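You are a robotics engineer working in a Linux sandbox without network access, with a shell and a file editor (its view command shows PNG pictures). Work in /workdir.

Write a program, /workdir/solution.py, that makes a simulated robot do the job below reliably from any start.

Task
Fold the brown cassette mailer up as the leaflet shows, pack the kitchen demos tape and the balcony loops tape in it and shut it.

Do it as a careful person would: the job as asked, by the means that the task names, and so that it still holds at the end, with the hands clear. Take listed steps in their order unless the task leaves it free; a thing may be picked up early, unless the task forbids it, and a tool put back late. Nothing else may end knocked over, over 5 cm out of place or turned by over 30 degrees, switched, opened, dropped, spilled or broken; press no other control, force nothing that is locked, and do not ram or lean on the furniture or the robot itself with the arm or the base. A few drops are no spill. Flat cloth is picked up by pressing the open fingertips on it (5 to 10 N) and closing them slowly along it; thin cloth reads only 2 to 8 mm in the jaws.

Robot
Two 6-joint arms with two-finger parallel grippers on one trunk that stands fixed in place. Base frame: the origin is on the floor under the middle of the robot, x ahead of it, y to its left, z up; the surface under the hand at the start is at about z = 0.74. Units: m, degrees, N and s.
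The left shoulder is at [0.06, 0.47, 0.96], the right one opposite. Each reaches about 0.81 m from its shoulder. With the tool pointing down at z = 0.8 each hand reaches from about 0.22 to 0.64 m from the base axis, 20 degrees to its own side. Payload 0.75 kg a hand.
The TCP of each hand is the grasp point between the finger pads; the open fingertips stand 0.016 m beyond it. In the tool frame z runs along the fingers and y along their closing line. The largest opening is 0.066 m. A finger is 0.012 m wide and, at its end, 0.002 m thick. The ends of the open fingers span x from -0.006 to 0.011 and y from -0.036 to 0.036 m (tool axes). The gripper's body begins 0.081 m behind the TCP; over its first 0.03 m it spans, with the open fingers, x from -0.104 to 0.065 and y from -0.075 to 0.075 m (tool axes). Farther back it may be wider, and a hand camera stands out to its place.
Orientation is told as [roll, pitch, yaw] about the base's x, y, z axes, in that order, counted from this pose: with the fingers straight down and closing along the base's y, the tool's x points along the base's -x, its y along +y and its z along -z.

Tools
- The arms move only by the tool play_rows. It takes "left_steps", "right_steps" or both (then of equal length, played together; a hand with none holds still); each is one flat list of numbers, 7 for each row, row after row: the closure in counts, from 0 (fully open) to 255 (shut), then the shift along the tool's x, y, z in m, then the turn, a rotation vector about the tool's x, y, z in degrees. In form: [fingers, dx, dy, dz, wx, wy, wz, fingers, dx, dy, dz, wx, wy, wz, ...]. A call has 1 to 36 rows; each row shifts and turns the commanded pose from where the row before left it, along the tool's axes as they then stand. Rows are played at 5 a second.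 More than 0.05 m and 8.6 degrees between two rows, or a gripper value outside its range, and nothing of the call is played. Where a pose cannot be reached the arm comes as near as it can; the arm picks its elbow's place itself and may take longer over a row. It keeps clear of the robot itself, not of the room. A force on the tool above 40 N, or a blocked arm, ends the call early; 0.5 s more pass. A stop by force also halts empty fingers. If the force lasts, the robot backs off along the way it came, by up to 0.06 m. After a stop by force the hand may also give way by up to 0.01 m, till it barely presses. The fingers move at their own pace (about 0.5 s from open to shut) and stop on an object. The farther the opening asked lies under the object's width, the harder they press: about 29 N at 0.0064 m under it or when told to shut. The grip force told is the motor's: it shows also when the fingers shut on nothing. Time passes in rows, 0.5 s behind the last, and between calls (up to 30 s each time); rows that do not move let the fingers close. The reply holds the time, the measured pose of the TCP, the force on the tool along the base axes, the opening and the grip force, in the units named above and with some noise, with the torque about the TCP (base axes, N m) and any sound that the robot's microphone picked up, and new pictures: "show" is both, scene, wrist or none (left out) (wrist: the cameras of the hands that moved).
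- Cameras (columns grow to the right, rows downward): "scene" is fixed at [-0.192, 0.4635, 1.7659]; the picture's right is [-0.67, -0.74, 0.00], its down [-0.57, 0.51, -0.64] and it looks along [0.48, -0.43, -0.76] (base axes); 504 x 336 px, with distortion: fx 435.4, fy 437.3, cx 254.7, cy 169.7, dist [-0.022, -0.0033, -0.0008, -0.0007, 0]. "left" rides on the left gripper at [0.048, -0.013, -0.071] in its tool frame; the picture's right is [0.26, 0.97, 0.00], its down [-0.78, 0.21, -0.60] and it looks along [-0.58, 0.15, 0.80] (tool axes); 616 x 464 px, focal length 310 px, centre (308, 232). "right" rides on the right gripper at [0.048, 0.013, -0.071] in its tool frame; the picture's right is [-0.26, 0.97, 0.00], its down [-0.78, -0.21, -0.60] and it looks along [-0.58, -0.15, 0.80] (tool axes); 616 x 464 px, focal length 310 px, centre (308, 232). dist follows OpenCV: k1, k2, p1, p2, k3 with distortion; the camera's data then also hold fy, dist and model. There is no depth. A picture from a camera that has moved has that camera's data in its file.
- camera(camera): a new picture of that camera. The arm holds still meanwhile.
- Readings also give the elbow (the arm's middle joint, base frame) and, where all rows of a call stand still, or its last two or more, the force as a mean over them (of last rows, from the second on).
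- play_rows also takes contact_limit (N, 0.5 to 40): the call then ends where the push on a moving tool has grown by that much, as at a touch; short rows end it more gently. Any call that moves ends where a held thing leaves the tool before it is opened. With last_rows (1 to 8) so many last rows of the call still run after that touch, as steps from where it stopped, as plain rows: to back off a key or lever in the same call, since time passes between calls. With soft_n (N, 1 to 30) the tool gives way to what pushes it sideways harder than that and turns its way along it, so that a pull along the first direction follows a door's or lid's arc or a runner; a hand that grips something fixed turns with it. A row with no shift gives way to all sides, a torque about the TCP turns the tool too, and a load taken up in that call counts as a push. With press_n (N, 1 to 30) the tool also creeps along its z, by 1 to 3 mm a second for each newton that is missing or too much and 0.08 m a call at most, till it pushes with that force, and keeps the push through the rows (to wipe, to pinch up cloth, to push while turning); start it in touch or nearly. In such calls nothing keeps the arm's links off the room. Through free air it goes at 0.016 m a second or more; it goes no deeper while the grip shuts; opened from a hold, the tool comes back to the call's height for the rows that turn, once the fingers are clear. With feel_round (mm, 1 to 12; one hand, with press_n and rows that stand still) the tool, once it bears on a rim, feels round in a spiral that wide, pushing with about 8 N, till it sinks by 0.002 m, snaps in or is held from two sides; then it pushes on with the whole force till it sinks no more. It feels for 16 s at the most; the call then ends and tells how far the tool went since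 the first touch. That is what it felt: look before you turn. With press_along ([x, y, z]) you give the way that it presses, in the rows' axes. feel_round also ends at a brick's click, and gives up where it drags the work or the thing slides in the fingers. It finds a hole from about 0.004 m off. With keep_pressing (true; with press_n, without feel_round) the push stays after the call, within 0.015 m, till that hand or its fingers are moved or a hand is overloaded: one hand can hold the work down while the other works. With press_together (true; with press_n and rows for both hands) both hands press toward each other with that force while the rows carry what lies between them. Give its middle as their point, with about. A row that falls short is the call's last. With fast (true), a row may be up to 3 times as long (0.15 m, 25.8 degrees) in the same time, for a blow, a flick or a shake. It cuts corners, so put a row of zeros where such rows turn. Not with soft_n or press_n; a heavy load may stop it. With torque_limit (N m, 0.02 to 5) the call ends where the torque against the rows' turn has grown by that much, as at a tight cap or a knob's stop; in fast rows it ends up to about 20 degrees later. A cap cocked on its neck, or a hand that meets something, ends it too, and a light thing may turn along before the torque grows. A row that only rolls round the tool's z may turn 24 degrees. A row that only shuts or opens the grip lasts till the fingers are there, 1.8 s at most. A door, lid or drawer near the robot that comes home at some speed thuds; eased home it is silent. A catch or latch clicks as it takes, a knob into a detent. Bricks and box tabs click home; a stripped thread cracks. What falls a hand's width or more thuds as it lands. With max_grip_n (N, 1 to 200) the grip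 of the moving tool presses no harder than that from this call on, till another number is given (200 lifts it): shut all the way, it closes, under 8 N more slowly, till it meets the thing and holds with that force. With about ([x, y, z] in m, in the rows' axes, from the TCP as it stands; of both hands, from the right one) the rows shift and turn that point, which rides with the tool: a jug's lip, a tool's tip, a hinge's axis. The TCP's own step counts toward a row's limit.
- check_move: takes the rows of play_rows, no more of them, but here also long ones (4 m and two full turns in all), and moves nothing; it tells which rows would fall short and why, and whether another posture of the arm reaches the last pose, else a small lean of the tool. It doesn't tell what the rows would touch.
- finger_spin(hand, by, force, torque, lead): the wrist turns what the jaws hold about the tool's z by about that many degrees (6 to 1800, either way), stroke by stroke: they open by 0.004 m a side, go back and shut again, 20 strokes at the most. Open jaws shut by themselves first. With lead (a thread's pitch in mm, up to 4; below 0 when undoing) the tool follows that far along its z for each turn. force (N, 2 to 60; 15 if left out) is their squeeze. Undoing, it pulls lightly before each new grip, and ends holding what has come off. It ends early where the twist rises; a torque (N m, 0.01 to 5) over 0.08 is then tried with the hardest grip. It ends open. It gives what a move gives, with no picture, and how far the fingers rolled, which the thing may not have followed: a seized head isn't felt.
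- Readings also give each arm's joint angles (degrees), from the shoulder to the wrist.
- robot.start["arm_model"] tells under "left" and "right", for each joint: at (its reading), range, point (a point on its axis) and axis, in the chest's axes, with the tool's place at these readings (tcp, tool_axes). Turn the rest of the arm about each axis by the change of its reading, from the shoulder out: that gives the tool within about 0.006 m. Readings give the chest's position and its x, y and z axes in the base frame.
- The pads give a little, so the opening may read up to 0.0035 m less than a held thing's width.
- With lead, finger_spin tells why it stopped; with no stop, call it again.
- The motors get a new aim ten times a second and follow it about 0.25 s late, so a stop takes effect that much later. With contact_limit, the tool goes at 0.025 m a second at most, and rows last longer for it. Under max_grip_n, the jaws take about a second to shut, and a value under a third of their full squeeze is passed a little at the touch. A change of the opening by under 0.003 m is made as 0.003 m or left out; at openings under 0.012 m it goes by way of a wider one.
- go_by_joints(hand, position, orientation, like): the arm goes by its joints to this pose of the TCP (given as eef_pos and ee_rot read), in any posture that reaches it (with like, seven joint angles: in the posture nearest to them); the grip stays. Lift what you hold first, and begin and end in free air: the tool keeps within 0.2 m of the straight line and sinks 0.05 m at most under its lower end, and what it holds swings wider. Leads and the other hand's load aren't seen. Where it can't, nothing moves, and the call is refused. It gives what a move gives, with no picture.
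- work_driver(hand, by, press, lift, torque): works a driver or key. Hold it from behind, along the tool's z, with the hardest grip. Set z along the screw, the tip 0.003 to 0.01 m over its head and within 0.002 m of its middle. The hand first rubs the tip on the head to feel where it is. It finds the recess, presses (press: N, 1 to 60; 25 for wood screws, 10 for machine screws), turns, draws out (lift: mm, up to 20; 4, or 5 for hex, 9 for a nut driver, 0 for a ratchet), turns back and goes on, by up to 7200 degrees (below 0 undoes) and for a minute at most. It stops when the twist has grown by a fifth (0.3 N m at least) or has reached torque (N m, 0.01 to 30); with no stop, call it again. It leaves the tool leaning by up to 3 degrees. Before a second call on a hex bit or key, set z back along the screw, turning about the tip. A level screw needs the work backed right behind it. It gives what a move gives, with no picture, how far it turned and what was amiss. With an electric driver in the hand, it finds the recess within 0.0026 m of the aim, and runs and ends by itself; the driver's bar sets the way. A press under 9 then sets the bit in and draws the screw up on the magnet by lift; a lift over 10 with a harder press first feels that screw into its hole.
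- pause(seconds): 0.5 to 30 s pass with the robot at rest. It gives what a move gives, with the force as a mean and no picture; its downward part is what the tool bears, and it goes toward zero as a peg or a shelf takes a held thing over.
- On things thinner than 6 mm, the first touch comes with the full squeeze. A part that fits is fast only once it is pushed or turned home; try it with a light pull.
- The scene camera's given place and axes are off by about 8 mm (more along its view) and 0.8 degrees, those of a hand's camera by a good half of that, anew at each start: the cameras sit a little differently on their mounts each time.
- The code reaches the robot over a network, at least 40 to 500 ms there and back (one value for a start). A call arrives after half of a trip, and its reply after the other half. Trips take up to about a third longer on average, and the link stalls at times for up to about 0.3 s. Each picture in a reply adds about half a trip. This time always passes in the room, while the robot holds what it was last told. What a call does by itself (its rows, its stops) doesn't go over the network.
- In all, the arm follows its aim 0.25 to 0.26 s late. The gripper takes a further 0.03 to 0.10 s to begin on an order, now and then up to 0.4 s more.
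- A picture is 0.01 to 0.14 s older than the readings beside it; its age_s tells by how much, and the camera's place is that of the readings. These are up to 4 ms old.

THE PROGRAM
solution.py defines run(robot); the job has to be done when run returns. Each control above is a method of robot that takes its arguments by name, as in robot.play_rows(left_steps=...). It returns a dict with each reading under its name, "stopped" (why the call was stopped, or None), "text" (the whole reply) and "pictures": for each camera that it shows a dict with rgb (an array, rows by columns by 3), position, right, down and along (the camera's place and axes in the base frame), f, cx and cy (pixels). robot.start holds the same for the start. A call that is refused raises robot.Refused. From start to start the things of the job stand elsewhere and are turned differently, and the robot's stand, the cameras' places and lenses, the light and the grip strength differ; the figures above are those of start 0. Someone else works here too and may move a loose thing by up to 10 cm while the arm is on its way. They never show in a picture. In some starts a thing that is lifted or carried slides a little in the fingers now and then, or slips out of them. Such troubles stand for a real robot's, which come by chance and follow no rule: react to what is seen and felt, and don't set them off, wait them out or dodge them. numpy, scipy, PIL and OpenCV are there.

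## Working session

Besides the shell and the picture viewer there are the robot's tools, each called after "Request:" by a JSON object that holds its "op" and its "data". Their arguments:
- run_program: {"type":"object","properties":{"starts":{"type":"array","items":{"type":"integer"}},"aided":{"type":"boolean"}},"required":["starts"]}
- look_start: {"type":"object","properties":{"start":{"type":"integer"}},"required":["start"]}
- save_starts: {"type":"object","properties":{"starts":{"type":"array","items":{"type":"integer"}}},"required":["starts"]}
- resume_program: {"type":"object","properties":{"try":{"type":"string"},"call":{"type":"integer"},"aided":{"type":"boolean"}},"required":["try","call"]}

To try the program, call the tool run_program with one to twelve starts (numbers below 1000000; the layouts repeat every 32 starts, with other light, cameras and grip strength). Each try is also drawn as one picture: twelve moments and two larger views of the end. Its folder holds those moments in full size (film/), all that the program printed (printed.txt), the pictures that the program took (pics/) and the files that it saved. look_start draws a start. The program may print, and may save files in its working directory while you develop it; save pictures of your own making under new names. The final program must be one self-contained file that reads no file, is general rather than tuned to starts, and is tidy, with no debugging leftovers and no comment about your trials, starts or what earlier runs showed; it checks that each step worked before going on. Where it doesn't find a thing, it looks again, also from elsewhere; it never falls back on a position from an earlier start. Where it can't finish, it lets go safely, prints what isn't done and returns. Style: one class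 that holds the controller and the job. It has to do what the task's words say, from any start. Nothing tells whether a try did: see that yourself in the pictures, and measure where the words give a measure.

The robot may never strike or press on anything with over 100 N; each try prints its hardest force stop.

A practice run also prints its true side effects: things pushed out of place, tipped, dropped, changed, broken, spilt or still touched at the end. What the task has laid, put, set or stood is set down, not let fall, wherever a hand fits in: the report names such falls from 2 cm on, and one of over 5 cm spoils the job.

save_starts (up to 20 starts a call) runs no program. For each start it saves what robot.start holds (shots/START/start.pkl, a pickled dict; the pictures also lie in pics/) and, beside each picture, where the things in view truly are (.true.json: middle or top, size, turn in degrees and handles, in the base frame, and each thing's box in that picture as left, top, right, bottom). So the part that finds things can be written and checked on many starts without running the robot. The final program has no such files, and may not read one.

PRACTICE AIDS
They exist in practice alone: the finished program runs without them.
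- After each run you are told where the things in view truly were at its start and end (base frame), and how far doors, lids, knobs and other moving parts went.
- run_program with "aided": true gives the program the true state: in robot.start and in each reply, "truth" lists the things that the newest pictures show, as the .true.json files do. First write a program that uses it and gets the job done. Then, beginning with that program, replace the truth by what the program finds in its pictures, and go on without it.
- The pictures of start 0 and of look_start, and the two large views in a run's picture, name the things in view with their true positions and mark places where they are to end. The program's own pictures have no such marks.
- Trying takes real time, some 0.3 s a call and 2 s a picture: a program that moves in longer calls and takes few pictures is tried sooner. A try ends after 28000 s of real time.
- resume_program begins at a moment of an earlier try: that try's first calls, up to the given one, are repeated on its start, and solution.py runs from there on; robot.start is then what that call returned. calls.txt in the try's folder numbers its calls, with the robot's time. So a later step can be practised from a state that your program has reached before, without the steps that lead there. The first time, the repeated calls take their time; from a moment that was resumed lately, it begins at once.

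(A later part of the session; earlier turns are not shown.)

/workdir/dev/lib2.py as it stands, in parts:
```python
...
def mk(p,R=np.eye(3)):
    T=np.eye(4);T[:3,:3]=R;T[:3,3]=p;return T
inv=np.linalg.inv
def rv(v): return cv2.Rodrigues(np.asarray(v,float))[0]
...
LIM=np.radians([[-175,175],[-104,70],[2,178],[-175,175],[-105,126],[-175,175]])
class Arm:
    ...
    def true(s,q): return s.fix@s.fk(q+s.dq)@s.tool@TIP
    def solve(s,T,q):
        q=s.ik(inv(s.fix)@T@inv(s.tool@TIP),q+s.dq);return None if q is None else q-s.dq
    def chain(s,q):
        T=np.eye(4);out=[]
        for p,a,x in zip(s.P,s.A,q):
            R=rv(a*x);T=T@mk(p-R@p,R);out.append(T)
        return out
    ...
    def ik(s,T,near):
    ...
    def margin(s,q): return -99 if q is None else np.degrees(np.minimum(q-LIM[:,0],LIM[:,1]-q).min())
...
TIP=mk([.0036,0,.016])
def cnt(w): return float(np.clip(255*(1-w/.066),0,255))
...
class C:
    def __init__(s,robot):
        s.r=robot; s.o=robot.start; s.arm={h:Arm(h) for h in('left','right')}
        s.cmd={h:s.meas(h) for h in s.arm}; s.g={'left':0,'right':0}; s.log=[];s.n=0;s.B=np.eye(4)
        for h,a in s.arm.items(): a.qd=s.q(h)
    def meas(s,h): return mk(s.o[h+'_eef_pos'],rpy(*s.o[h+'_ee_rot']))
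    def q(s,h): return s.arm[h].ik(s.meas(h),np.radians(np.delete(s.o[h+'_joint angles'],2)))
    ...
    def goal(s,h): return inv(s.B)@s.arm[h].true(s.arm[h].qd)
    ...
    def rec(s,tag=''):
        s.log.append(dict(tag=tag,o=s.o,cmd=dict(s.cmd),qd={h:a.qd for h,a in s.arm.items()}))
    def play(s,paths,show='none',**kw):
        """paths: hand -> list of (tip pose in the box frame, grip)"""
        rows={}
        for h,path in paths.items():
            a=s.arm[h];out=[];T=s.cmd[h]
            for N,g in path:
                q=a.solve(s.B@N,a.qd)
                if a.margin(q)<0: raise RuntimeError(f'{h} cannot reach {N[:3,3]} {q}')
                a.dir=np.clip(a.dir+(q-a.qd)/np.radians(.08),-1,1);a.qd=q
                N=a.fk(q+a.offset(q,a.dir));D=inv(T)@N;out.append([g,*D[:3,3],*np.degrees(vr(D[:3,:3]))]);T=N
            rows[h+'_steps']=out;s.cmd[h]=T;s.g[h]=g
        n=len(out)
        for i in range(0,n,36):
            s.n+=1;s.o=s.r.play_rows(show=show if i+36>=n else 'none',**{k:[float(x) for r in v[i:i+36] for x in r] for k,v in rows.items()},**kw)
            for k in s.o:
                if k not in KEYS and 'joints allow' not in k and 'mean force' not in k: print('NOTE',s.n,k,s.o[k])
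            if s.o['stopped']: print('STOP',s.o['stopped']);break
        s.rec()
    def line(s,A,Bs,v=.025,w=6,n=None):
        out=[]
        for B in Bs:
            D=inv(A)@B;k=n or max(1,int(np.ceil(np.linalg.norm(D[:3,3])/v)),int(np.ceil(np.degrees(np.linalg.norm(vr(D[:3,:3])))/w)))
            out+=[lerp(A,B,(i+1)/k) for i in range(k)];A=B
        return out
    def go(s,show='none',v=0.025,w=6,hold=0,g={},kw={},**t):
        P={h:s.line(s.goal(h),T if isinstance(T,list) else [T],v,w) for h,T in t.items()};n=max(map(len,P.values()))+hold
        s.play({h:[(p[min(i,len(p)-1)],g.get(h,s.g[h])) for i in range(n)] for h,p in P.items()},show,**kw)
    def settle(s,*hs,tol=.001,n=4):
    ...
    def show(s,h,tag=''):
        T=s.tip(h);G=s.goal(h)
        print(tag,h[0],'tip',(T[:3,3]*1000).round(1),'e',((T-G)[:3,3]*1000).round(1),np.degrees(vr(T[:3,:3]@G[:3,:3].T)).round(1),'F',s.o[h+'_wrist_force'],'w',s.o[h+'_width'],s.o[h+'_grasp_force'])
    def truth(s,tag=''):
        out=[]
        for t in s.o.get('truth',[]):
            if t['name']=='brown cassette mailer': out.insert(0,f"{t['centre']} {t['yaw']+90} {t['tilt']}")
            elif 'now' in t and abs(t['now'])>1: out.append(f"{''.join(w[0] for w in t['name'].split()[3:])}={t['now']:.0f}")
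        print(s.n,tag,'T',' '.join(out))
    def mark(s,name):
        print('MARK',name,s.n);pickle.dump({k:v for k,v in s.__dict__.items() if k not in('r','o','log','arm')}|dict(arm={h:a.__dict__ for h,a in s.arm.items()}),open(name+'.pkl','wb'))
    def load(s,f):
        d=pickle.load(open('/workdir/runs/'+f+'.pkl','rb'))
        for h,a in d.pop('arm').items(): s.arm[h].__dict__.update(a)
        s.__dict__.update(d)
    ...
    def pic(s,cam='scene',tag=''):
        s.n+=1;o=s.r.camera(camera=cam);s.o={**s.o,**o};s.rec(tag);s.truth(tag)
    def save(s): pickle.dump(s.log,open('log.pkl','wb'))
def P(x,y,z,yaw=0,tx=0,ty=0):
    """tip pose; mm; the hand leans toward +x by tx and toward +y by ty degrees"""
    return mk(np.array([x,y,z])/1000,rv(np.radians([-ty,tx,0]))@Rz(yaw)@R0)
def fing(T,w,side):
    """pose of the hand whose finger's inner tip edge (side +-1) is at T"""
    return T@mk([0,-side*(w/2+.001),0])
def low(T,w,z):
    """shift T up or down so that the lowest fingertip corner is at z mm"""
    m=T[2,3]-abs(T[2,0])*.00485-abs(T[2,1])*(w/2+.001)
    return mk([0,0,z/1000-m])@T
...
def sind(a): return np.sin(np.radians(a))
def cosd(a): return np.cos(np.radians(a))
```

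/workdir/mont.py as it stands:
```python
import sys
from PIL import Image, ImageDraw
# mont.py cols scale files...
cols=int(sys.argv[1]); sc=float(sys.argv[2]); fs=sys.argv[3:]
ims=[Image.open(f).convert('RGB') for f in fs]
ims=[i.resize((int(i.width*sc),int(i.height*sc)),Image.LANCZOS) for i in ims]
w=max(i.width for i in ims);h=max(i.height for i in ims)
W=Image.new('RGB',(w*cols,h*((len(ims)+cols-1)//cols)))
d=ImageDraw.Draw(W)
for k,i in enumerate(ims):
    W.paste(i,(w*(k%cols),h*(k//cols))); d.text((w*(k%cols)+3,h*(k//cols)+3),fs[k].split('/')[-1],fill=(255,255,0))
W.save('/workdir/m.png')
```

```bash
cd /workdir; cat > dev/geo2.py <<'E'
def _panels():
    out={'base':(None,0,0,[(-52.5,-83.3),(52.5,-83.3),(52.5,83.3),(-52.5,83.3)]),
     'front':('base',(-52.5,0),(0,1),[(-52.5,80),(-110,80),(-110,10.5),(-104,8.5),(-100,0),(-104,-8.5),(-110,-10.5),(-110,-80),(-52.5,-80)]),
     'back':('base',(52.5,0),(0,-1),[(52.5,-80),(110.5,-80),(110.5,80),(52.5,80)]),
     'lid':('back',(110.5,0),(0,-1),[(110.5,-72),(212,-72),(212,72),(110.5,72)])}
    half=[(212,67.5),(244,67),(254,64),(260.5,56.7),(263.3,47)]
    out['flap']=('lid',(212,0),(0,-1),[(x,-y) for x,y in half]+half[::-1])
    ear=[(55.5,80),(108.5,80),(106.5,103),(92.5,126.8),(58.5,126.8),(55.5,122)]
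    for n,s in(('L',1),('R',-1)):
        def add(name,parent,y,poly): out[name+n]=(parent,(0,s*y),(s,0),[(a,s*b) for a,b in poly])
        add('fear','front',80,[(-a,b) for a,b in ear]);add('bear','back',80,ear)
        add('outer','base',83.3,[(-54,83.3),(54,83.3),(54,141.2),(-54,141.2)])
        add('top','outer'+n,141.2,[(-49.5,141.2),(49.5,141.2),(49.5,148.1),(-49.5,148.1)])
        add('inner','top'+n,148.1,[(-49.5,148.1),(49.5,148.1),(47,203),(-47,203)])
        add('wing','lid',72,[(112.5,72),(204,72),(188.3,120),(157,120),(139.3,109.8),(125.3,97.5),(115.5,84)])
    return out
PANELS=_panels()
def frames(ang):
    F={'base':np.eye(4)}
    for n,(par,pt,ax,poly) in PANELS.items():
        if par:
            p=np.array([*pt,1.5])/1000;R=rv(np.radians(ang.get(n,0))*np.array([*ax,0.]));F[n]=F[par]@mk(p-R@p,R)
    return F
E
cat > dev/mock.py <<'E'
"""offline check: python3 dev/mock.py <experiment files> ; reach and clearance of each move"""
import sys
for f in sys.argv[1:]: exec(open(f).read())
def cloud(poly):
    p=np.array(poly,np.float32);g=np.stack(np.meshgrid(np.arange(p[:,0].min(),p[:,0].max()+1,4),np.arange(p[:,1].min(),p[:,1].max()+1,4)),-1).reshape(-1,2)
    g=[q for q in g if cv2.pointPolygonTest(p,(float(q[0]),float(q[1])),False)>=0]
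    for a,b in zip(p,np.roll(p,1,0)): g+=[a+(b-a)*t for t in np.linspace(0,1,int(np.linalg.norm(b-a)/2)+2)]
    return np.c_[g,np.full(len(g),1.5),np.full(len(g),1000)]/1000
CL={n:cloud(v[3]) for n,v in PANELS.items()}
def boxes(h):
    cy=-13 if h=='left' else 13
    return dict(rail=(-34,12,-77,77,88,113),cam=(10,59,cy-9,cy+9,82,105),motor=(-46,12,-20,20,113,150),d405=(-114,-45,-23,23,106,152),wrist=(-36,30,-30,30,150,240))
def boxpts(b,step=10):
    g=np.stack(np.meshgrid(*[np.linspace(b[2*i],b[2*i+1],int((b[2*i+1]-b[2*i])/step)+2) for i in range(3)]),-1).reshape(-1,3)
    return g[np.any([np.isclose(g[:,i],b[2*i+k]) for i in range(3) for k in(0,1)],0)]
def sdbox(p,b):
    d=np.maximum(np.array(b[::2])-p,p-np.array(b[1::2]));return np.linalg.norm(np.maximum(d,0),axis=1)+np.minimum(d.max(1),0)
def fingerpts(w):
    return np.array([(x,sg*(w/2+y),s) for s in np.arange(0,89,4.) for x in np.linspace(-4.8-min(.364*s,24),4.8+min(.2*s,13),4) for y in(0,min(2+.43*s,25)) for sg in(1,-1)])
def sdf(h,T,w,X):
    p=(X@inv(T).T)[:,:3]*[1000,1000,-1000];out={k:sdbox(p,b) for k,b in boxes(h).items()}
    s=p[:,2];y=abs(p[:,1])-w/2
    d=np.max([-s,s-88,(-p[:,0]-4.8-.364*s)/1.064,(p[:,0]-4.8-.2*s)/1.02,-p[:,0]-29,p[:,0]-18,-y,(y-2-.43*s)/1.09,y-25],0)
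    out['finger']=d
    return out
def handpts(h,T,w,q,a):
    p=np.vstack([boxpts(b) for b in boxes(h).values()]+[fingerpts(w)])*[.001,.001,-.001]
    X=np.c_[p,np.ones(len(p))]@T.T
    return X
def forearm(a,q):
    c=a.chain(q);e=(c[1]@np.r_[a.P[2],1])[:3];wr=(c[3]@np.r_[a.P[4],1])[:3];return np.array([e+(wr-e)*t for t in np.linspace(0,1,16)])
class Mock:
    Refused=RuntimeError
    def __init__(s): s.start=pickle.load(open('shots/2/start.pkl','rb'))
STAND=[None]
def mplay(s,paths,show='none',**kw):
    n=len(next(iter(paths.values())));a0=dict(s.ang0);a1=s.ang;rep={}
    def note(k,v,i):
        if v<rep.get(k,(1e9,))[0]: rep[k]=(v,i)
    for i in range(n):
        for h,path in paths.items():
            a=s.arm[h];q=a.solve(s.B@path[i][0],a.qd)
            if q is None: print('  UNREACHABLE',h,i,n,(s.B@path[i][0])[:3,3]);continue
            note(h[0]+' joint%d'%np.minimum(q-LIM[:,0],LIM[:,1]-q).argmin(),a.margin(q)-5,i);note(h[0]+' stretch',np.degrees(q[2])-30,i);note(h[0]+' jump',25-np.degrees(abs(q-a.qd)).max(),i);a.qd=q;s.g[h]=path[i][1]
        F=frames({k:a0.get(k,0)+(a1.get(k,0)-a0.get(k,0))*(i+1)/n for k in PANELS})
        st={h:(a.true(a.qd),66*(1-s.g[h]/255)) for h,a in s.arm.items()}
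        pts={h:handpts(h,*st[h],a.qd,a) for h,a in s.arm.items()};fa={h:forearm(a,a.qd) for h,a in s.arm.items()}
        for h,a in s.arm.items():
            o='right' if h=='left' else 'left';T,w=st[h]
            obj={k:CL[k]@(s.B@F[k]).T for k in CL};obj['other']=pts[o]
            y0=s.B[1,3]-.216;sp=np.vstack([boxpts((300,500,-130,0,0,27)),boxpts((315,485,-113,-16,0,80))])/1000+[0,y0 if STAND[0] is None else STAND[0],.74];obj['stand']=np.c_[sp,np.ones(len(sp))]
            for k,X in obj.items():
                for part,d in sdf(h,T,w,X).items(): note(f'{h[0]} {part}-{k}',d.min()-(15 if k=='other' else -3.5 if part=='finger' and k!='stand' else 8),i)
                note(f'{h[0]} arm-{k}',1000*np.linalg.norm(fa[h][:,None]-X[None,::7,:3],axis=2).min()-40,i)
            X=pts[h];note(h[0]+' plate',1000*np.maximum(X[:,0]-.172,X[:,2]-.833).min()-13,i);note(h[0]+' table',1000*(X[:-len(fingerpts(w)),2].min()-.74)-8,i)
    bad={k:v for k,v in rep.items() if v[0]<0};s.n+=1
    if bad: print(' line',[f.f_lineno for f in [sys._getframe(k) for k in range(2,len(__import__('inspect').stack(0))-1)]],n,'rows:',', '.join(f'{k} {v:.0f}@{i}' for k,(v,i) in bad.items()))
    s.ang0=dict(s.ang)
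def msync(s,h,T=None):
    a=s.arm[h]
    if T is not None: a.qd=a.ik(T,a.qd)
C.play=mplay;C.sync=msync;C.q=lambda s,h:s.arm[h].qd;C.show=C.truth=C.pic=C.mark=C.save=C.settle=lambda *a,**k:None;MOCK=True
run(Mock())
E
python3 - <<'E'
s=open('/workdir/dev/lib2.py').read()
s=s.replace("s.log=[];s.n=0;","s.log=[];s.n=0;s.ang={};s.ang0={};")
s=s.replace("g={},kw={},**t):\n","g={},kw={},ang={},**t):\n        s.ang0=dict(s.ang);s.ang={**s.ang,**ang}\n")
s=s.replace("s.log.append(dict(tag=tag,","s.log.append(dict(tag=tag,n=s.n,B=s.B,ang=dict(s.ang),cams={h:a.true(s.q(h))@inv(TIP)@inv(a.CT) for h,a in s.arm.items() if hasattr(a,'CT')},tips={h:a.true(s.q(h)) for h,a in s.arm.items()},")
s+="MOCK=False\n"
open('/workdir/dev/lib2.py','w').write(s)
E
cat > mk.sh <<'E'
#!/bin/bash
cat dev/lib2.py dev/vis1.py dev/geo2.py "$@" > solution.py
python3 dev/mock.py dev/lib2.py dev/vis1.py dev/geo2.py "$@"
E
chmod +x mk.sh
cat > dev/e7.py <<'E'
def run(robot):
    c=C(robot);c.load('014_start2/a');c.B=mk([.3238,.168,.74])
    try:
        H=lambda z:low(P(20,-30,z,70,-8,-35),0,z)
        w=.03
        def L(th,r,lean,y=91,ty=15,z=None):
            T=P(52.5+r*cosd(th),y,1.5+r*sind(th),-90,lean,ty);T=fing(T,w,np.sign(T[0,1]))
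            return T if z is None else low(T,w,z)
        c.go(right=H(60),left=L(0,61,12,z=60),g=dict(right=255,left=cnt(w)))
        c.go(right=H(8),left=L(0,60,12,z=6),hold=1);c.settle('left','right')
        c.go(right=H(-2),left=L(0,60,12,z=-1),v=.003,hold=2,show='both');c.show('left');c.show('right');c.truth()
        c.go(left=L(0,50,12,z=-1),v=.003,hold=2,show='both');c.show('left');c.show('right');c.truth()
        c.go(left=[L(t,50,12-.6*t) for t in range(3,25,3)],hold=2,show='both',ang=dict(back=24));c.show('left');c.show('right');c.truth()
        c.go(left=[L(t,50,12-.6*t) for t in range(27,52,3)],hold=2,show='both',ang=dict(back=51));c.show('left');c.show('right');c.truth()
        c.mark('a')
    finally: c.save()
E
time ./mk.sh dev/e7.py
```

```text
Traceback (most recent call last):
  File "/workdir/dev/mock.py", line 63, in <module>
    run(Mock())
    ~~~^^^^^^^^
  File "<string>", line 2, in run
  File "<string>", line 71, in __init__
  File "/workdir/dev/mock.py", line 62, in <lambda>
    C.play=mplay;C.sync=msync;C.q=lambda s,h:s.arm[h].qd;C.show=C.truth=C.pic=C.mark=C.save=C.settle=lambda *a,**k:None;MOCK=True
                                             ^^^^^^^^^^^
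AttributeError: 'Arm' object has no attribute 'qd'

real	0m0.713s
user	0m0.696s
sys	0m0.089s
```

```bash
cd /workdir; sed -i 's/C.q=lambda s,h:s.arm\[h\].qd;/q0=C.q;C.q=lambda s,h:s.arm[h].qd if hasattr(s.arm[h],"qd") else q0(s,h);/' dev/mock.py; time ./mk.sh dev/e7.py
```

```text
 line [14] 11 rows: l d405-other -11@6, r d405-other -11@6
real	0m2.238s
user	0m2.305s
sys	0m0.098s
```

```bash
cd /workdir; sed -i 's/        c.go(right=H(60),left=L(0,61,12,z=60),g=dict(right=255,left=cnt(w)))/        c.go(left=L(0,61,12,z=60),g=dict(left=cnt(w)));c.go(right=H(40),g=dict(right=255))/' dev/e7.py; ./mk.sh dev/e7.py
```

```text
 line [14] 11 rows: l d405-other -11@6, r d405-other -11@6
```

Request:
{"op": "resume_program", "data": {"try": "014_start2", "call": 20, "aided": true}}

```text
start 2: the program ran to its end; ended at 52 s after 9 calls; force stops 0; side effects: tape mailer is still touched; picture: runs/016_start2/film.png
truly, at the start (base frame, m): brown cassette mailer middle [0.336, 0.035, 0.741], turned -94.0 degrees; kitchen demos tape middle [0.395, -0.265, 0.784], turned -97.0 degrees; brown cassette mailer inside top [0.34, 0.035, 0.743], turned -94.0 degrees; balcony loops tape middle [0.386, -0.344, 0.784], turned -97.0 degrees; tape stand middle [0.39, -0.304, 0.753], turned -97.0 degrees; brown cassette mailer front wall middle [0.255, 0.041, 0.741], turned to 0.0 degrees (shut 90.0, open 0.0); brown cassette mailer right inner wall middle [0.324, -0.141, 0.741], turned to 0.0 degrees (shut 90.0, open 0.0); brown cassette mailer right front ear middle [0.249, -0.062, 0.741], turned to -0.0 degrees (shut 90.0, open 0.0); brown cassette mailer right wall top middle [0.326, -0.109, 0.741], turned to 0.0 degrees (shut 90.0, open 0.0);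 brown cassette mailer right outer wall middle [0.328, -0.077, 0.741], turned to -0.0 degrees (shut 90.0, open 0.0); brown cassette mailer back wall middle [0.417, 0.03, 0.741], turned to -0.0 degrees (shut 90.0, open 0.0); brown cassette mailer left front ear middle [0.263, 0.144, 0.741], turned to -0.0 degrees (shut 90.0, open 0.0); brown cassette mailer right back ear middle [0.409, -0.073, 0.741], turned to 0.0 degrees (shut 90.0, open 0.0); brown cassette mailer left outer wall middle [0.344, 0.148, 0.741], turned to -0.0 degrees (shut 90.0, open 0.0); brown cassette mailer left wall top middle [0.346, 0.18, 0.741], turned to 0.0 degrees (shut 90.0, open 0.0); brown cassette mailer left back ear middle [0.423, 0.133, 0.741], turned to 0.0 degrees (shut 90.0, open 0.0)
truly, at the end (base frame, m): brown cassette mailer middle [0.322, 0.172, 0.741], turned -88.0 degrees; kitchen demos tape middle [0.395, -0.265, 0.784], turned -97.0 degrees; brown cassette mailer inside top [0.326, 0.172, 0.743], turned -88.0 degrees; balcony loops tape middle [0.386, -0.344, 0.784], turned -97.0 degrees; brown cassette mailer left back ear middle [0.398, 0.278, 0.742], turned to 0.1 degrees (shut 90.0, open 0.0); brown cassette mailer back wall middle [0.403, 0.175, 0.741], turned to 0.0 degrees (shut 90.0, open 0.0); brown cassette mailer right outer wall middle [0.326, 0.06, 0.742], turned to 0.0 degrees (shut 90.0, open 0.0); brown cassette mailer left outer wall middle [0.317, 0.284, 0.742], turned to 0.0 degrees (shut 90.0, open 0.0); brown cassette mailer right back ear middle [0.406, 0.072, 0.742], turned to 0.0 degrees (shut 90.0, open 0.0); brown cassette mailer left wall top middle [0.316, 0.317, 0.742], turned to -0.0 degrees (shut 90.0, open 0.0); brown cassette mailer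 left lid wing middle [0.48, 0.272, 0.742], turned to 0.0 degrees (shut 90.0, open 0.0); brown cassette mailer front wall middle [0.241, 0.169, 0.742], turned to 0.0 degrees (shut 90.0, open 0.0); brown cassette mailer left inner wall middle [0.315, 0.348, 0.742], turned to -0.0 degrees (shut 90.0, open 0.0); brown cassette mailer lid middle [0.483, 0.179, 0.741], turned to -0.0 degrees (shut 90.0, open 0.0); brown cassette mailer right inner wall middle [0.329, -0.004, 0.742], turned to -0.0 degrees (shut 90.0, open 0.0); brown cassette mailer right lid wing middle [0.487, 0.086, 0.742], turned to 0.0 degrees (shut 90.0, open 0.0)
truly, parts that move: brown cassette mailer front wall turns from 90 (shut) to 0 (open) degrees: 0 at the start, 0 to 0 on the way, 0 at the end; brown cassette mailer right inner wall turns from 90 (shut) to 0 (open) degrees: 0 at the start, 0 to 0 on the way, -0 at the end; brown cassette mailer right front ear turns from 90 (shut) to 0 (open) degrees: -0 at the start, -0 to -0 on the way, 0 at the end; brown cassette mailer right wall top turns from 90 (shut) to 0 (open) degrees: 0 at the start, 0 to 0 on the way, 0 at the end; brown cassette mailer right outer wall turns from 90 (shut) to 0 (open) degrees: -0 at the start, -0 to -0 on the way, 0 at the end; brown cassette mailer back wall turns from 90 (shut) to 0 (open) degrees: -0 at the start, -0 to -0 on the way, 0 at the end; brown cassette mailer left front ear turns from 90 (shut) to 0 (open) degrees: -0 at the start, -0 to -0 on the way, 0 at the end; brown cassette mailer right back ear turns from 90 (shut) to 0 (open) degrees: 0 at the start, 0 to 0 on the way, 0 at the end
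 l tip [98.4 91.7  4.3] e [1.5 0.2 0.8] [ 0.2 -0.1 -0.2] F [-5.7, 3.8, 5.0] w 0.0296 0.0
 r tip [ 21.5 -27.9   6.2] e [1.5 2.1 5.3] [ 0.1 -0.7 -0.2] F [-3.8, -7.9, 6.9] w 0.0 25.7
26  T [0.325, 0.171, 0.741] 0.0 0
 l tip [88.4 91.5  4.5] e [1.5 0.1 0.9] [ 0.  -0.5 -0.2] F [6.4, -1.7, -1.8] w 0.0302 0.5
 r tip [ 20.4 -26.8   6.4] e [0.4 3.2 5.5] [ 0.3 -0.7 -0. ] F [-3.7, -6.3, 5.4] w 0.0 26.0
27  T [0.322, 0.171, 0.741] 2.0 0
 l tip [81.7 91.  20.2] e [-0.5  0.1 -0.9] [-0.   0.2 -0.2] F [5.6, -2.4, -2.5] w 0.0299 0.1
 r tip [ 20.5 -26.3   6.5] e [0.5 3.7 5.6] [ 0.4 -0.7 -0. ] F [-3.3, -5.1, 4.8] w 0.0 26.0
28  T [0.322, 0.172, 0.741] 2.0 0
 l tip [68.3 89.  34.7] e [-0.5 -1.4 -0.7] [ 0.1  0.1 -0.2] F [4.8, -2.2, -3.9] w 0.0299 0.0
 r tip [ 20.7 -26.1   6.3] e [0.7 3.9 5.4] [ 0.3 -0.8 -0.1] F [-2.2, -4.1, 5.3] w 0.0 25.1
29  T [0.322, 0.172, 0.741] 2.0 0
MARK a 29
```

```bash
cd /workdir; cat > dev/e7.py <<'E'
def run(robot):
    c=C(robot);c.load('014_start2/a');c.B=mk([.3238,.168,.74])
    try:
        H=lambda z:low(P(5,-55,z,-90,-8,35),0,z)
        w=.03
        def L(th,r,lean,y=-91,ty=-25,z=None):
            T=P(52.5+r*cosd(th),y,1.5+r*sind(th),90,lean,ty);T=fing(T,w,np.sign(T[0,1]))
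            return T if z is None else low(T,w,z)
        c.go(right=L(0,61,12,z=60),g=dict(right=cnt(w)));c.go(left=H(40),g=dict(left=255))
        c.go(left=H(8),right=L(0,60,12,z=6),hold=1);c.settle('left','right')
        c.go(left=H(-5),right=L(0,60,12,z=-2),v=.003,hold=2,show='both');c.show('left');c.show('right');c.truth()
        c.go(right=c.line(c.goal('right'),[L(0,49,12,z=-2)],v=.003)+[L(t,49-t/6,12-.6*t) for t in range(3,25,3)],hold=2,show='both',ang=dict(back=24));c.show('left');c.show('right');c.truth()
        c.go(right=[L(t,45,12-.6*t) for t in range(27,52,3)],hold=2,show='both',ang=dict(back=51));c.show('left');c.show('right');c.truth()
        c.mark('a')
    finally: c.save()
E
./mk.sh dev/e7.py
```

```text
  UNREACHABLE right 17 18 [0.42 0.08 0.81]
  UNREACHABLE right 2 4 [0.42 0.08 0.75]
  UNREACHABLE right 3 4 [0.42 0.08 0.75]
 line [10] 4 rows: r joint1 -10@1, r stretch -13@1
  UNREACHABLE right 1 13 [0.42 0.07 0.77]
  UNREACHABLE right 2 13 [0.42 0.07 0.76]
  UNREACHABLE right 3 13 [0.42 0.07 0.76]
  UNREACHABLE right 4 13 [0.42 0.07 0.76]
  UNREACHABLE right 5 13 [0.42 0.07 0.76]
  UNREACHABLE right 6 13 [0.42 0.07 0.75]
  UNREACHABLE right 7 13 [0.42 0.07 0.75]
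  UNREACHABLE right 8 13 [0.42 0.08 0.75]
  UNREACHABLE right 9 13 [0.42 0.08 0.75]
  UNREACHABLE right 10 13 [0.42 0.08 0.74]
  UNREACHABLE right 11 13 [0.42 0.08 0.74]
  UNREACHABLE right 12 13 [0.42 0.08 0.74]
 line [11] 13 rows: r joint1 -12@0, r stretch -16@0
 line [12] 20 rows: r joint1 -14@9, r stretch -16@0
 line [13] 11 rows: l d405-other -22@8, r motor-other -4@8, r d405-other -25@8
```

```bash
cd /workdir; cat > dev/e7.py <<'E'
def run(robot):
    c=C(robot);c.load('014_start2/a');c.B=mk([.3238,.168,.74])
    try:
        H=lambda z:low(P(-10,35,z,70,-18,-42),0,z)
        w=.03
        def L(th,r,lean,y=91,ty=25,z=None):
            T=P(52.5+r*cosd(th),y,1.5+r*sind(th),-90,lean,ty);T=fing(T,w,np.sign(T[0,1]))
            return T if z is None else low(T,w,z)
        c.go(left=L(0,61,15,z=60),g=dict(left=cnt(w)));c.go(right=H(30),g=dict(right=255))
        c.go(right=H(8),left=L(0,60,15,z=6),hold=1);c.settle('left','right')
        c.go(right=H(-8),left=L(0,60,15,z=-2),v=.003,hold=2,show='both');c.show('left');c.show('right');c.truth()
        c.go(left=c.line(c.goal('left'),[L(0,49,15,z=-2)],v=.003)+[L(t,49-t/6,15-.6*t) for t in range(3,25,3)],hold=2,show='both',ang=dict(back=24));c.show('left');c.show('right');c.truth()
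        c.go(left=[L(t,45,15-.6*t) for t in range(27,52,3)],hold=2,show='both',ang=dict(back=51));c.show('left');c.show('right');c.truth()
        c.mark('a')
    finally: c.save()
E
./mk.sh dev/e7.py
```

```text
 line [11] 8 rows: r joint1 -2@5
 line [13] 11 rows: l d405-other -5@8, r d405-other -6@8
```

Request:
{"op": "resume_program", "data": {"try": "014_start2", "call": 20, "aided": true}}

```text
start 2: the program ran to its end; ended at 54 s after 10 calls; force stops 0; side effects: tape mailer is still touched; picture: runs/017_start2/film.png
truly, at the start (base frame, m): brown cassette mailer middle [0.336, 0.035, 0.741], turned -94.0 degrees; kitchen demos tape middle [0.395, -0.265, 0.784], turned -97.0 degrees; brown cassette mailer inside top [0.34, 0.035, 0.743], turned -94.0 degrees; balcony loops tape middle [0.386, -0.344, 0.784], turned -97.0 degrees; tape stand middle [0.39, -0.304, 0.753], turned -97.0 degrees; brown cassette mailer front wall middle [0.255, 0.041, 0.741], turned to 0.0 degrees (shut 90.0, open 0.0); brown cassette mailer right inner wall middle [0.324, -0.141, 0.741], turned to 0.0 degrees (shut 90.0, open 0.0); brown cassette mailer right front ear middle [0.249, -0.062, 0.741], turned to -0.0 degrees (shut 90.0, open 0.0); brown cassette mailer right wall top middle [0.326, -0.109, 0.741], turned to 0.0 degrees (shut 90.0, open 0.0); brown cassette mailer right outer wall middle [0.328, -0.077, 0.741], turned to -0.0 degrees (shut 90.0, open 0.0); brown cassette mailer back wall middle [0.417, 0.03, 0.741], turned to -0.0 degrees (shut 90.0, open 0.0); brown cassette mailer left front ear middle [0.263, 0.144, 0.741], turned to -0.0 degrees (shut 90.0, open 0.0); brown cassette mailer right back ear middle [0.409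, -0.073, 0.741], turned to 0.0 degrees (shut 90.0, open 0.0); brown cassette mailer left outer wall middle [0.344, 0.148, 0.741], turned to -0.0 degrees (shut 90.0, open 0.0); brown cassette mailer left wall top middle [0.346, 0.18, 0.741], turned to 0.0 degrees (shut 90.0, open 0.0); brown cassette mailer left back ear middle [0.423, 0.133, 0.741], turned to 0.0 degrees (shut 90.0, open 0.0)
truly, at the end (base frame, m): brown cassette mailer middle [0.32, 0.169, 0.741], turned -88.0 degrees; kitchen demos tape middle [0.395, -0.265, 0.784], turned -97.0 degrees; brown cassette mailer inside top [0.324, 0.169, 0.743], turned -88.0 degrees; balcony loops tape middle [0.386, -0.344, 0.784], turned -97.0 degrees; brown cassette mailer left back ear middle [0.397, 0.274, 0.742], turned to 0.0 degrees (shut 90.0, open 0.0); brown cassette mailer front wall middle [0.239, 0.167, 0.742], turned to 0.1 degrees (shut 90.0, open 0.0); brown cassette mailer left outer wall middle [0.317, 0.282, 0.742], turned to 0.0 degrees (shut 90.0, open 0.0); brown cassette mailer left wall top middle [0.316, 0.314, 0.742], turned to -0.0 degrees (shut 90.0, open 0.0); brown cassette mailer back wall middle [0.402, 0.172, 0.741], turned to -0.0 degrees (shut 90.0, open 0.0); brown cassette mailer left front ear middle [0.237, 0.27, 0.742], turned to 0.0 degrees (shut 90.0, open 0.0); brown cassette mailer left lid wing middle [0.479, 0.267, 0.742], turned to 0.0 degrees (shut 90.0, open 0.0); brown cassette mailer left inner wall middle [0.315, 0.346, 0.742], turned to -0.0 degrees (shut 90.0, open 0.0); brown cassette mailer lid middle [0.482, 0.174, 0.742], turned to 0.0 degrees (shut 90.0, open 0.0); brown cassette mailer right outer wall middle [0.324, 0.057, 0.742], turned to 0.0 degrees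 (shut 90.0, open 0.0); brown cassette mailer right back ear middle [0.403, 0.069, 0.742], turned to 0.0 degrees (shut 90.0, open 0.0); brown cassette mailer right wall top middle [0.325, 0.024, 0.742], turned to 0.0 degrees (shut 90.0, open 0.0)
truly, parts that move: brown cassette mailer front wall turns from 90 (shut) to 0 (open) degrees: 0 at the start, 0 to 0.1 on the way, 0.1 at the end; brown cassette mailer right inner wall turns from 90 (shut) to 0 (open) degrees: 0 at the start, 0 to 0 on the way, 0 at the end; brown cassette mailer right front ear turns from 90 (shut) to 0 (open) degrees: -0 at the start, -0 to -0 on the way, 0 at the end; brown cassette mailer right wall top turns from 90 (shut) to 0 (open) degrees: 0 at the start, 0 to 0 on the way, 0 at the end; brown cassette mailer right outer wall turns from 90 (shut) to 0 (open) degrees: -0 at the start, -0 to -0 on the way, 0 at the end; brown cassette mailer back wall turns from 90 (shut) to 0 (open) degrees: -0 at the start, -0 to -0 on the way, -0 at the end; brown cassette mailer left front ear turns from 90 (shut) to 0 (open) degrees: -0 at the start, -0 to -0 on the way, 0 at the end; brown cassette mailer right back ear turns from 90 (shut) to 0 (open) degrees: 0 at the start, 0 to 0 on the way, 0 at the end
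 l tip [94.7 93.3  6.3] e [-2.3  1.4  2.2] [-0.4  0.8 -0. ] F [-12.1, 3.8, 10.7] w 0.0283 0.0
 r tip [-8.6 40.1  7.5] e [ 1.4  5.1 12. ] [ 1.  -0.9 -0.1] F [-3.3, -8.4, 6.8] w 0.0 25.8
28  T [0.324, 0.17, 0.741] 0.0 0
 l tip [77.2 90.8 18.2] e [-0.4 -0.3 -1.8] [-0.3  0.3  0.1] F [4.9, -0.6, -3.3] w 0.0299 0.0
 r tip [-8.6 40.7  7.6] e [ 1.4  5.7 12.1] [ 1.1 -1.   0. ] F [-2.4, -5.3, 5.2] w 0.0 25.9
29  T [0.32, 0.169, 0.741] 2.0 0
 l tip [64.9 89.2 31.5] e [-0.5 -0.9 -0.9] [-0.1  0.4 -0.2] F [4.8, -2.1, -3.7] w 0.0299 0.0
 r tip [-8.6 41.   7.6] e [ 1.4  6.  12.1] [ 1.2 -1.   0. ] F [-0.7, -4.2, 5.2] w 0.0 25.2
30  T [0.32, 0.169, 0.741] 2.0 0
MARK a 30
```

```bash
cd /workdir; ls runs/017_start2/pics/*left.png; python3 -c "
from PIL import Image
import glob
f=sorted(glob.glob('runs/017_start2/pics/*_left.png'))[-3:]
W=Image.new('RGB',(1500,500))
for i,x in enumerate(f): W.paste(Image.open(x).crop((190,80,440,330)).resize((500,500),Image.LANCZOS),(500*i,0))
W.save('m.png')"
```

```text
runs/017_start2/pics/037_left.png
runs/017_start2/pics/038_left.png
runs/017_start2/pics/039_left.png
```

View /workdir/m.png

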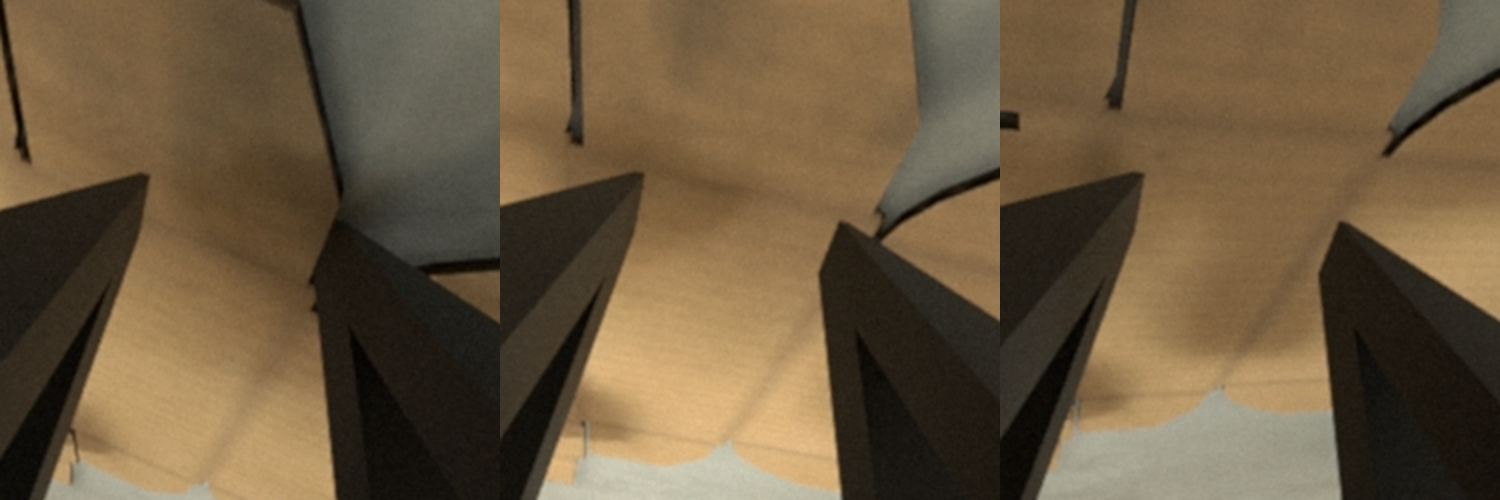

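```bash
cd /workdir; cat > dev/e8.py <<'E'
def run(robot):
    c=C(robot);c.load('014_start2/a');c.B=mk([.3238,.168,.74])
    try:
        H=lambda z:low(P(0,-40,z,70,-10,-32),0,z)
        w=.03
        def L(th,r,lean,z=None):
            T=P(0,148.1+r*cosd(th),1.5+r*sind(th),0,0,lean);T=fing(T,w,np.sign(T[1,1]))
            return T if z is None else low(T,w,z)
        c.go(left=L(0,62,25,z=40),g=dict(left=cnt(w)));c.go(right=H(30),g=dict(right=255))
        c.go(right=H(8),left=L(0,60,25,z=6),hold=1);c.settle('left','right')
        c.go(right=H(-12),left=L(0,60,25,z=-2),v=.003,hold=4);c.show('left');c.show('right')
        c.go(left=c.line(c.goal('left'),[L(0,48,25,z=-2)],v=.003)+[L(t,48-t/8,25) for t in range(3,31,3)],hold=2,ang=dict(innerL=30));c.show('left');c.show('right');c.pic('left')
        c.go(left=[L(t,44,25) for t in range(33,64,3)],hold=2,ang=dict(innerL=63));c.show('left');c.show('right');c.pic('left')
        c.go(left=L(63,75,25),g=dict(left=0),v=.005,hold=2);c.pic('left');c.pic('left');c.pic('scene')
        c.mark('a')
    finally: c.save()
E
./mk.sh dev/e8.py
```

```text
(no output)
```

Request:
{"op": "resume_program", "data": {"try": "014_start2", "call": 20, "aided": true}}

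```text
start 2: the program ran to its end; ended at 54 s after 16 calls; force stops 1, the hardest at 46 N; side effects: none; picture: runs/018_start2/film.png
truly, at the start (base frame, m): brown cassette mailer middle [0.336, 0.035, 0.741], turned -94.0 degrees; kitchen demos tape middle [0.395, -0.265, 0.784], turned -97.0 degrees; brown cassette mailer inside top [0.34, 0.035, 0.743], turned -94.0 degrees; balcony loops tape middle [0.386, -0.344, 0.784], turned -97.0 degrees; tape stand middle [0.39, -0.304, 0.753], turned -97.0 degrees; brown cassette mailer front wall middle [0.255, 0.041, 0.741], turned to 0.0 degrees (shut 90.0, open 0.0); brown cassette mailer right inner wall middle [0.324, -0.141, 0.741], turned to 0.0 degrees (shut 90.0, open 0.0); brown cassette mailer right front ear middle [0.249, -0.062, 0.741], turned to -0.0 degrees (shut 90.0, open 0.0); brown cassette mailer right wall top middle [0.326, -0.109, 0.741], turned to 0.0 degrees (shut 90.0, open 0.0); brown cassette mailer right outer wall middle [0.328, -0.077, 0.741], turned to -0.0 degrees (shut 90.0, open 0.0); brown cassette mailer back wall middle [0.417, 0.03, 0.741], turned to -0.0 degrees (shut 90.0, open 0.0); brown cassette mailer left front ear middle [0.263, 0.144, 0.741], turned to -0.0 degrees (shut 90.0, open 0.0); brown cassette mailer right back ear middle [0.409, -0.073, 0.741], turned to 0.0 degrees (shut 90.0, open 0.0); brown cassette mailer left outer wall middle [0.344, 0.148, 0.741], turned to -0.0 degrees (shut 90.0, open 0.0); brown cassette mailer left wall top middle [0.346, 0.18, 0.741], turned to 0.0 degrees (shut 90.0, open 0.0); brown cassette mailer left back ear middle [0.423, 0.133, 0.741], turned to 0.0 degrees (shut 90.0, open 0.0)
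truly, at the end (base frame, m): brown cassette mailer middle [0.326, 0.165, 0.742], turned -89.0 degrees; kitchen demos tape middle [0.395, -0.265, 0.784], turned -97.0 degrees; brown cassette mailer inside top [0.33, 0.165, 0.743], turned -89.0 degrees; balcony loops tape middle [0.386, -0.344, 0.784], turned -97.0 degrees; brown cassette mailer left inner wall middle [0.324, 0.341, 0.743], turned to 0.4 degrees (shut 90.0, open 0.0); brown cassette mailer right outer wall middle [0.327, 0.052, 0.742], turned to 0.0 degrees (shut 90.0, open 0.0); brown cassette mailer left wall top middle [0.324, 0.31, 0.742], turned to 0.5 degrees (shut 90.0, open 0.0); brown cassette mailer front wall middle [0.245, 0.164, 0.742], turned to 0.1 degrees (shut 90.0, open 0.0); brown cassette mailer back wall middle [0.408, 0.166, 0.742], turned to -0.0 degrees (shut 90.0, open 0.0); brown cassette mailer right front ear middle [0.247, 0.061, 0.742], turned to 0.0 degrees (shut 90.0, open 0.0); brown cassette mailer right back ear middle [0.407, 0.063, 0.742], turned to 0.0 degrees (shut 90.0, open 0.0); brown cassette mailer left outer wall middle [0.324, 0.277, 0.742], turned to 0.8 degrees (shut 90.0, open 0.0); brown cassette mailer right inner wall middle [0.328, -0.012, 0.742], turned to -0.0 degrees (shut 90.0, open 0.0); brown cassette mailer left back ear middle [0.405, 0.269, 0.742], turned to 0.0 degrees (shut 90.0, open 0.0); brown cassette mailer left front ear middle [0.245, 0.267, 0.742], turned to 0.0 degrees (shut 90.0, open 0.0); brown cassette mailer lid middle [0.487, 0.167, 0.742], turned to 0.0 degrees (shut 90.0, open 0.0)
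truly, parts that move: brown cassette mailer front wall turns from 90 (shut) to 0 (open) degrees: 0 at the start, 0 to 0.1 on the way, 0.1 at the end; brown cassette mailer right inner wall turns from 90 (shut) to 0 (open) degrees: 0 at the start, 0 to 0 on the way, -0 at the end; brown cassette mailer right front ear turns from 90 (shut) to 0 (open) degrees: -0 at the start, -0 to -0 on the way, 0 at the end; brown cassette mailer right wall top turns from 90 (shut) to 0 (open) degrees: 0 at the start, 0 to 0 on the way, 0 at the end; brown cassette mailer right outer wall turns from 90 (shut) to 0 (open) degrees: -0 at the start, -0 to -0 on the way, 0 at the end; brown cassette mailer back wall turns from 90 (shut) to 0 (open) degrees: -0 at the start, -0 to -0 on the way, -0 at the end; brown cassette mailer left front ear turns from 90 (shut) to 0 (open) degrees: -0 at the start, -0 to -0 on the way, 0 at the end; brown cassette mailer right back ear turns from 90 (shut) to 0 (open) degrees: 0 at the start, 0 to 0 on the way, 0 at the end
 l tip [  0.6 193.7   6.5] e [0.6 0.1 1.8] [ 0.1  0.1 -0.1] F [-7.6, 5.7, 14.7] w 0.0299 0.1
 r tip [  2.2 -34.3   5.8] e [ 2.2  5.7 15.1] [ 1.3 -0.6  0.1] F [-4.1, -10.2, 12.3] w 0.0 26.2
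NOTE 29 stops so far 1, the hardest at 46 N
NOTE 29 stopped in row 5 (left hand) the force on the tool passed its limit at 46 N (the readings are from after the stop); the commanded pose is now the measured one
STOP stopped in row 5 (left hand): the force on the tool passed its limit at 46 N (the readings are from after the stop); the commanded pose is now the measured one
 l tip [  0.9 193.6   6.7] e [  0.9  21.7 -23.7] [0.  0.3 0.5] F [-3.0, 2.5, 6.2] w 0.0299 0.0
 r tip [  2.3 -33.8   5.9] e [ 2.3  6.2 15.2] [ 1.5 -0.4  0.1] F [-2.3, -3.7, 4.0] w 0.0 26.0
30  T [0.326, 0.173, 0.741] 0.0 0
NOTE 31 stops so far 1, the hardest at 46 N
 l tip [ -2.8 175.5  18.3] e [ -2.8  21.9 -29.1] [0.2 1.2 0.9] F [-0.3, 0.3, -3.8] w 0.0299 0.1
 r tip [  2.8 -34.    6.5] e [ 2.8  6.  15.8] [ 1.3 -0.8  0.3] F [-0.1, -0.2, 0.1] w 0.0 25.9
32  T [0.326, 0.165, 0.742] 1.0 0
NOTE 33 stops so far 1, the hardest at 46 N
34  T [0.326, 0.165, 0.742] 1.0 0
35  T [0.326, 0.165, 0.742] 1.0 0
36  T [0.326, 0.165, 0.742] 1.0 0
MARK a 36
```

```bash
cd /workdir; python3 - <<'E'
s=open('/workdir/dev/lib2.py').read()
s=s.replace("""if s.o['stopped']: print('STOP',s.o['stopped']);break""","""if s.o['stopped']:
                for h,a in s.arm.items():
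                    if h in paths: s.cmd[h]=s.meas(h);a.qd=s.q(h)
                break""").replace("and 'mean force' not in k","and 'mean force' not in k and 'so far' not in k")
open('/workdir/dev/lib2.py','w').write(s)
E
cat > dev/e9.py <<'E'
def run(robot):
    c=C(robot);c.load('014_start2/a');c.B=mk([.3238,.168,.74])
    try:
        def L(a,z,w,x=46,y=94,ty=0):
            T=P(x,y,z,-90,-a,ty);return fing(T,w,-np.sign(T[0,1]))
        c.go(left=L(-1,30,.066),g=dict(left=0));c.go(left=L(-1,7,.066),hold=1);c.settle('left')
        c.go(left=L(-1,-1,.066),v=.003,hold=2,show='wrist');c.show('left');c.truth()
        c.go(left=L(-1,-1,.062),g=dict(left=255),hold=2,kw=dict(max_grip_n=6));c.show('left')
        c.go(left=[L(a,-1,.06) for a in range(2,21,3)],hold=1,show='wrist',ang=dict(back=22));c.show('left');c.truth()
        c.go(left=[L(a,-1,.058) for a in range(24,45,4)],hold=1,show='wrist',ang=dict(back=48));c.show('left');c.truth()
        c.go(left=L(44,-1,.058),g=dict(left=0),hold=2)
        c.go(left=c.goal('left')@mk([0,0,-.05]),hold=2,show='both');c.truth()
        c.mark('a')
    finally: c.save()
E
./mk.sh dev/e9.py
```

```text
(no output)
```

Request:
{"op": "resume_program", "data": {"try": "014_start2", "call": 20, "aided": true}}

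```text
start 2: the program ran to its end; ended at 46 s after 8 calls; force stops 0; side effects: tape mailer front is still touched; tape mailer left side is still touched; picture: runs/019_start2/film.png
truly, at the start (base frame, m): brown cassette mailer middle [0.336, 0.035, 0.741], turned -94.0 degrees; kitchen demos tape middle [0.395, -0.265, 0.784], turned -97.0 degrees; brown cassette mailer inside top [0.34, 0.035, 0.743], turned -94.0 degrees; balcony loops tape middle [0.386, -0.344, 0.784], turned -97.0 degrees; tape stand middle [0.39, -0.304, 0.753], turned -97.0 degrees; brown cassette mailer front wall middle [0.255, 0.041, 0.741], turned to 0.0 degrees (shut 90.0, open 0.0); brown cassette mailer right inner wall middle [0.324, -0.141, 0.741], turned to 0.0 degrees (shut 90.0, open 0.0); brown cassette mailer right front ear middle [0.249, -0.062, 0.741], turned to -0.0 degrees (shut 90.0, open 0.0); brown cassette mailer right wall top middle [0.326, -0.109, 0.741], turned to 0.0 degrees (shut 90.0, open 0.0); brown cassette mailer right outer wall middle [0.328, -0.077, 0.741], turned to -0.0 degrees (shut 90.0, open 0.0); brown cassette mailer back wall middle [0.417, 0.03, 0.741], turned to -0.0 degrees (shut 90.0, open 0.0); brown cassette mailer left front ear middle [0.263, 0.144, 0.741], turned to -0.0 degrees (shut 90.0, open 0.0); brown cassette mailer right back ear middle [0.409, -0.073, 0.741], turned to 0.0 degrees (shut 90.0, open 0.0); brown cassette mailer left outer wall middle [0.344, 0.148, 0.741], turned to -0.0 degrees (shut 90.0, open 0.0); brown cassette mailer left wall top middle [0.346, 0.18, 0.741], turned to 0.0 degrees (shut 90.0, open 0.0); brown cassette mailer left back ear middle [0.423, 0.133, 0.741], turned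 to 0.0 degrees (shut 90.0, open 0.0)
truly, at the end (base frame, m): brown cassette mailer middle [0.285, 0.17, 0.771], turned -91.0 degrees; kitchen demos tape middle [0.395, -0.265, 0.784], turned -97.0 degrees; brown cassette mailer inside top [0.289, 0.17, 0.772], turned -91.0 degrees; balcony loops tape middle [0.386, -0.344, 0.784], turned -97.0 degrees; brown cassette mailer left back ear middle [0.367, 0.272, 0.765], turned to 0.1 degrees (shut 90.0, open 0.0); brown cassette mailer left outer wall middle [0.287, 0.283, 0.774], turned to -2.7 degrees (shut 90.0, open 0.0); brown cassette mailer left wall top middle [0.288, 0.315, 0.773], turned to 0.3 degrees (shut 90.0, open 0.0); brown cassette mailer left inner wall middle [0.288, 0.347, 0.773], turned to -0.0 degrees (shut 90.0, open 0.0); brown cassette mailer back wall middle [0.366, 0.169, 0.761], turned to 0.6 degrees (shut 90.0, open 0.0); brown cassette mailer left lid wing middle [0.448, 0.261, 0.757], turned to 0.1 degrees (shut 90.0, open 0.0); brown cassette mailer left front ear middle [0.208, 0.274, 0.784], turned to 0.3 degrees (shut 90.0, open 0.0); brown cassette mailer lid middle [0.446, 0.167, 0.753], turned to 0.8 degrees (shut 90.0, open 0.0); brown cassette mailer front wall middle [0.205, 0.172, 0.78], turned to 0.3 degrees (shut 90.0, open 0.0); brown cassette mailer right back ear middle [0.363, 0.066, 0.757], turned to 0.0 degrees (shut 90.0, open 0.0); brown cassette mailer tuck flap middle [0.521, 0.166, 0.746], turned to 0.0 degrees (shut 90.0, open 0.0); brown cassette mailer right outer wall middle [0.283, 0.058, 0.766], turned to -0.0 degrees (shut 90.0, open 0.0)
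truly, parts that move: brown cassette mailer front wall turns from 90 (shut) to 0 (open) degrees: 0 at the start, 0 to 0.3 on the way, 0.3 at the end; brown cassette mailer right inner wall turns from 90 (shut) to 0 (open) degrees: 0 at the start, 0 to 0 on the way, 0 at the end; brown cassette mailer right front ear turns from 90 (shut) to 0 (open) degrees: -0 at the start, -0 to -0 on the way, -0 at the end; brown cassette mailer right wall top turns from 90 (shut) to 0 (open) degrees: 0 at the start, 0 to 0 on the way, 0 at the end; brown cassette mailer right outer wall turns from 90 (shut) to 0 (open) degrees: -0 at the start, -0 to -0 on the way, -0 at the end; brown cassette mailer back wall turns from 90 (shut) to 0 (open) degrees: -0 at the start, -0 to 0.6 on the way, 0.6 at the end; brown cassette mailer left front ear turns from 90 (shut) to 0 (open) degrees: -0 at the start, -0 to 0.3 on the way, 0.3 at the end; brown cassette mailer right back ear turns from 90 (shut) to 0 (open) degrees: 0 at the start, 0 to 0 on the way, 0 at the end
 l tip [79.6 94.3  1.6] e [-0.4  0.3  3.2] [-0.1  0.  -0.3] F [-1.7, 1.2, 15.6] w 0.066 0.1
23  T [0.324, 0.17, 0.742] 0.0 0
 l tip [79.3 93.5  1.9] e [ 1.3 -0.5  3.5] [-0.2 -0.5 -0.2] F [4.0, 1.3, 6.1] w 0.0608 3.9
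 l tip [74.7 93.4  9.4] e [-0.4 -0.6 -0.2] [-0.1 -0.2  0. ] F [2.5, -2.4, -2.9] w 0.0325 0.1
25  T [0.33, 0.169, 0.742] -1.0 0
 l tip [65.7 94.9 16.9] e [-1.9  0.9 -2.9] [ 0.1  0.3 -0.1] F [1.3, -1.3, 1.5] w 0.0 0.6
26  T [0.33, 0.169, 0.742] -1.0 0
28  T [0.285, 0.17, 0.77] -1.0 7 low=-2
MARK a 28
```

```bash
cd /workdir; python3 mont.py 3 0.8 $(ls runs/019_start2/pics/*_left.png | tail -4) $(ls runs/019_start2/pics/*_scene.png | tail -1); cat runs/019_start2/calls.txt | tail -9
```

```text
20 29.1 s camera
21 33.2 s play_rows
22 34.3 s play_rows
23 36.0 s play_rows
24 37.4 s play_rows
25 40.0 s play_rows
26 42.2 s play_rows
27 44.0 s play_rows
28 45.6 s play_rows
```

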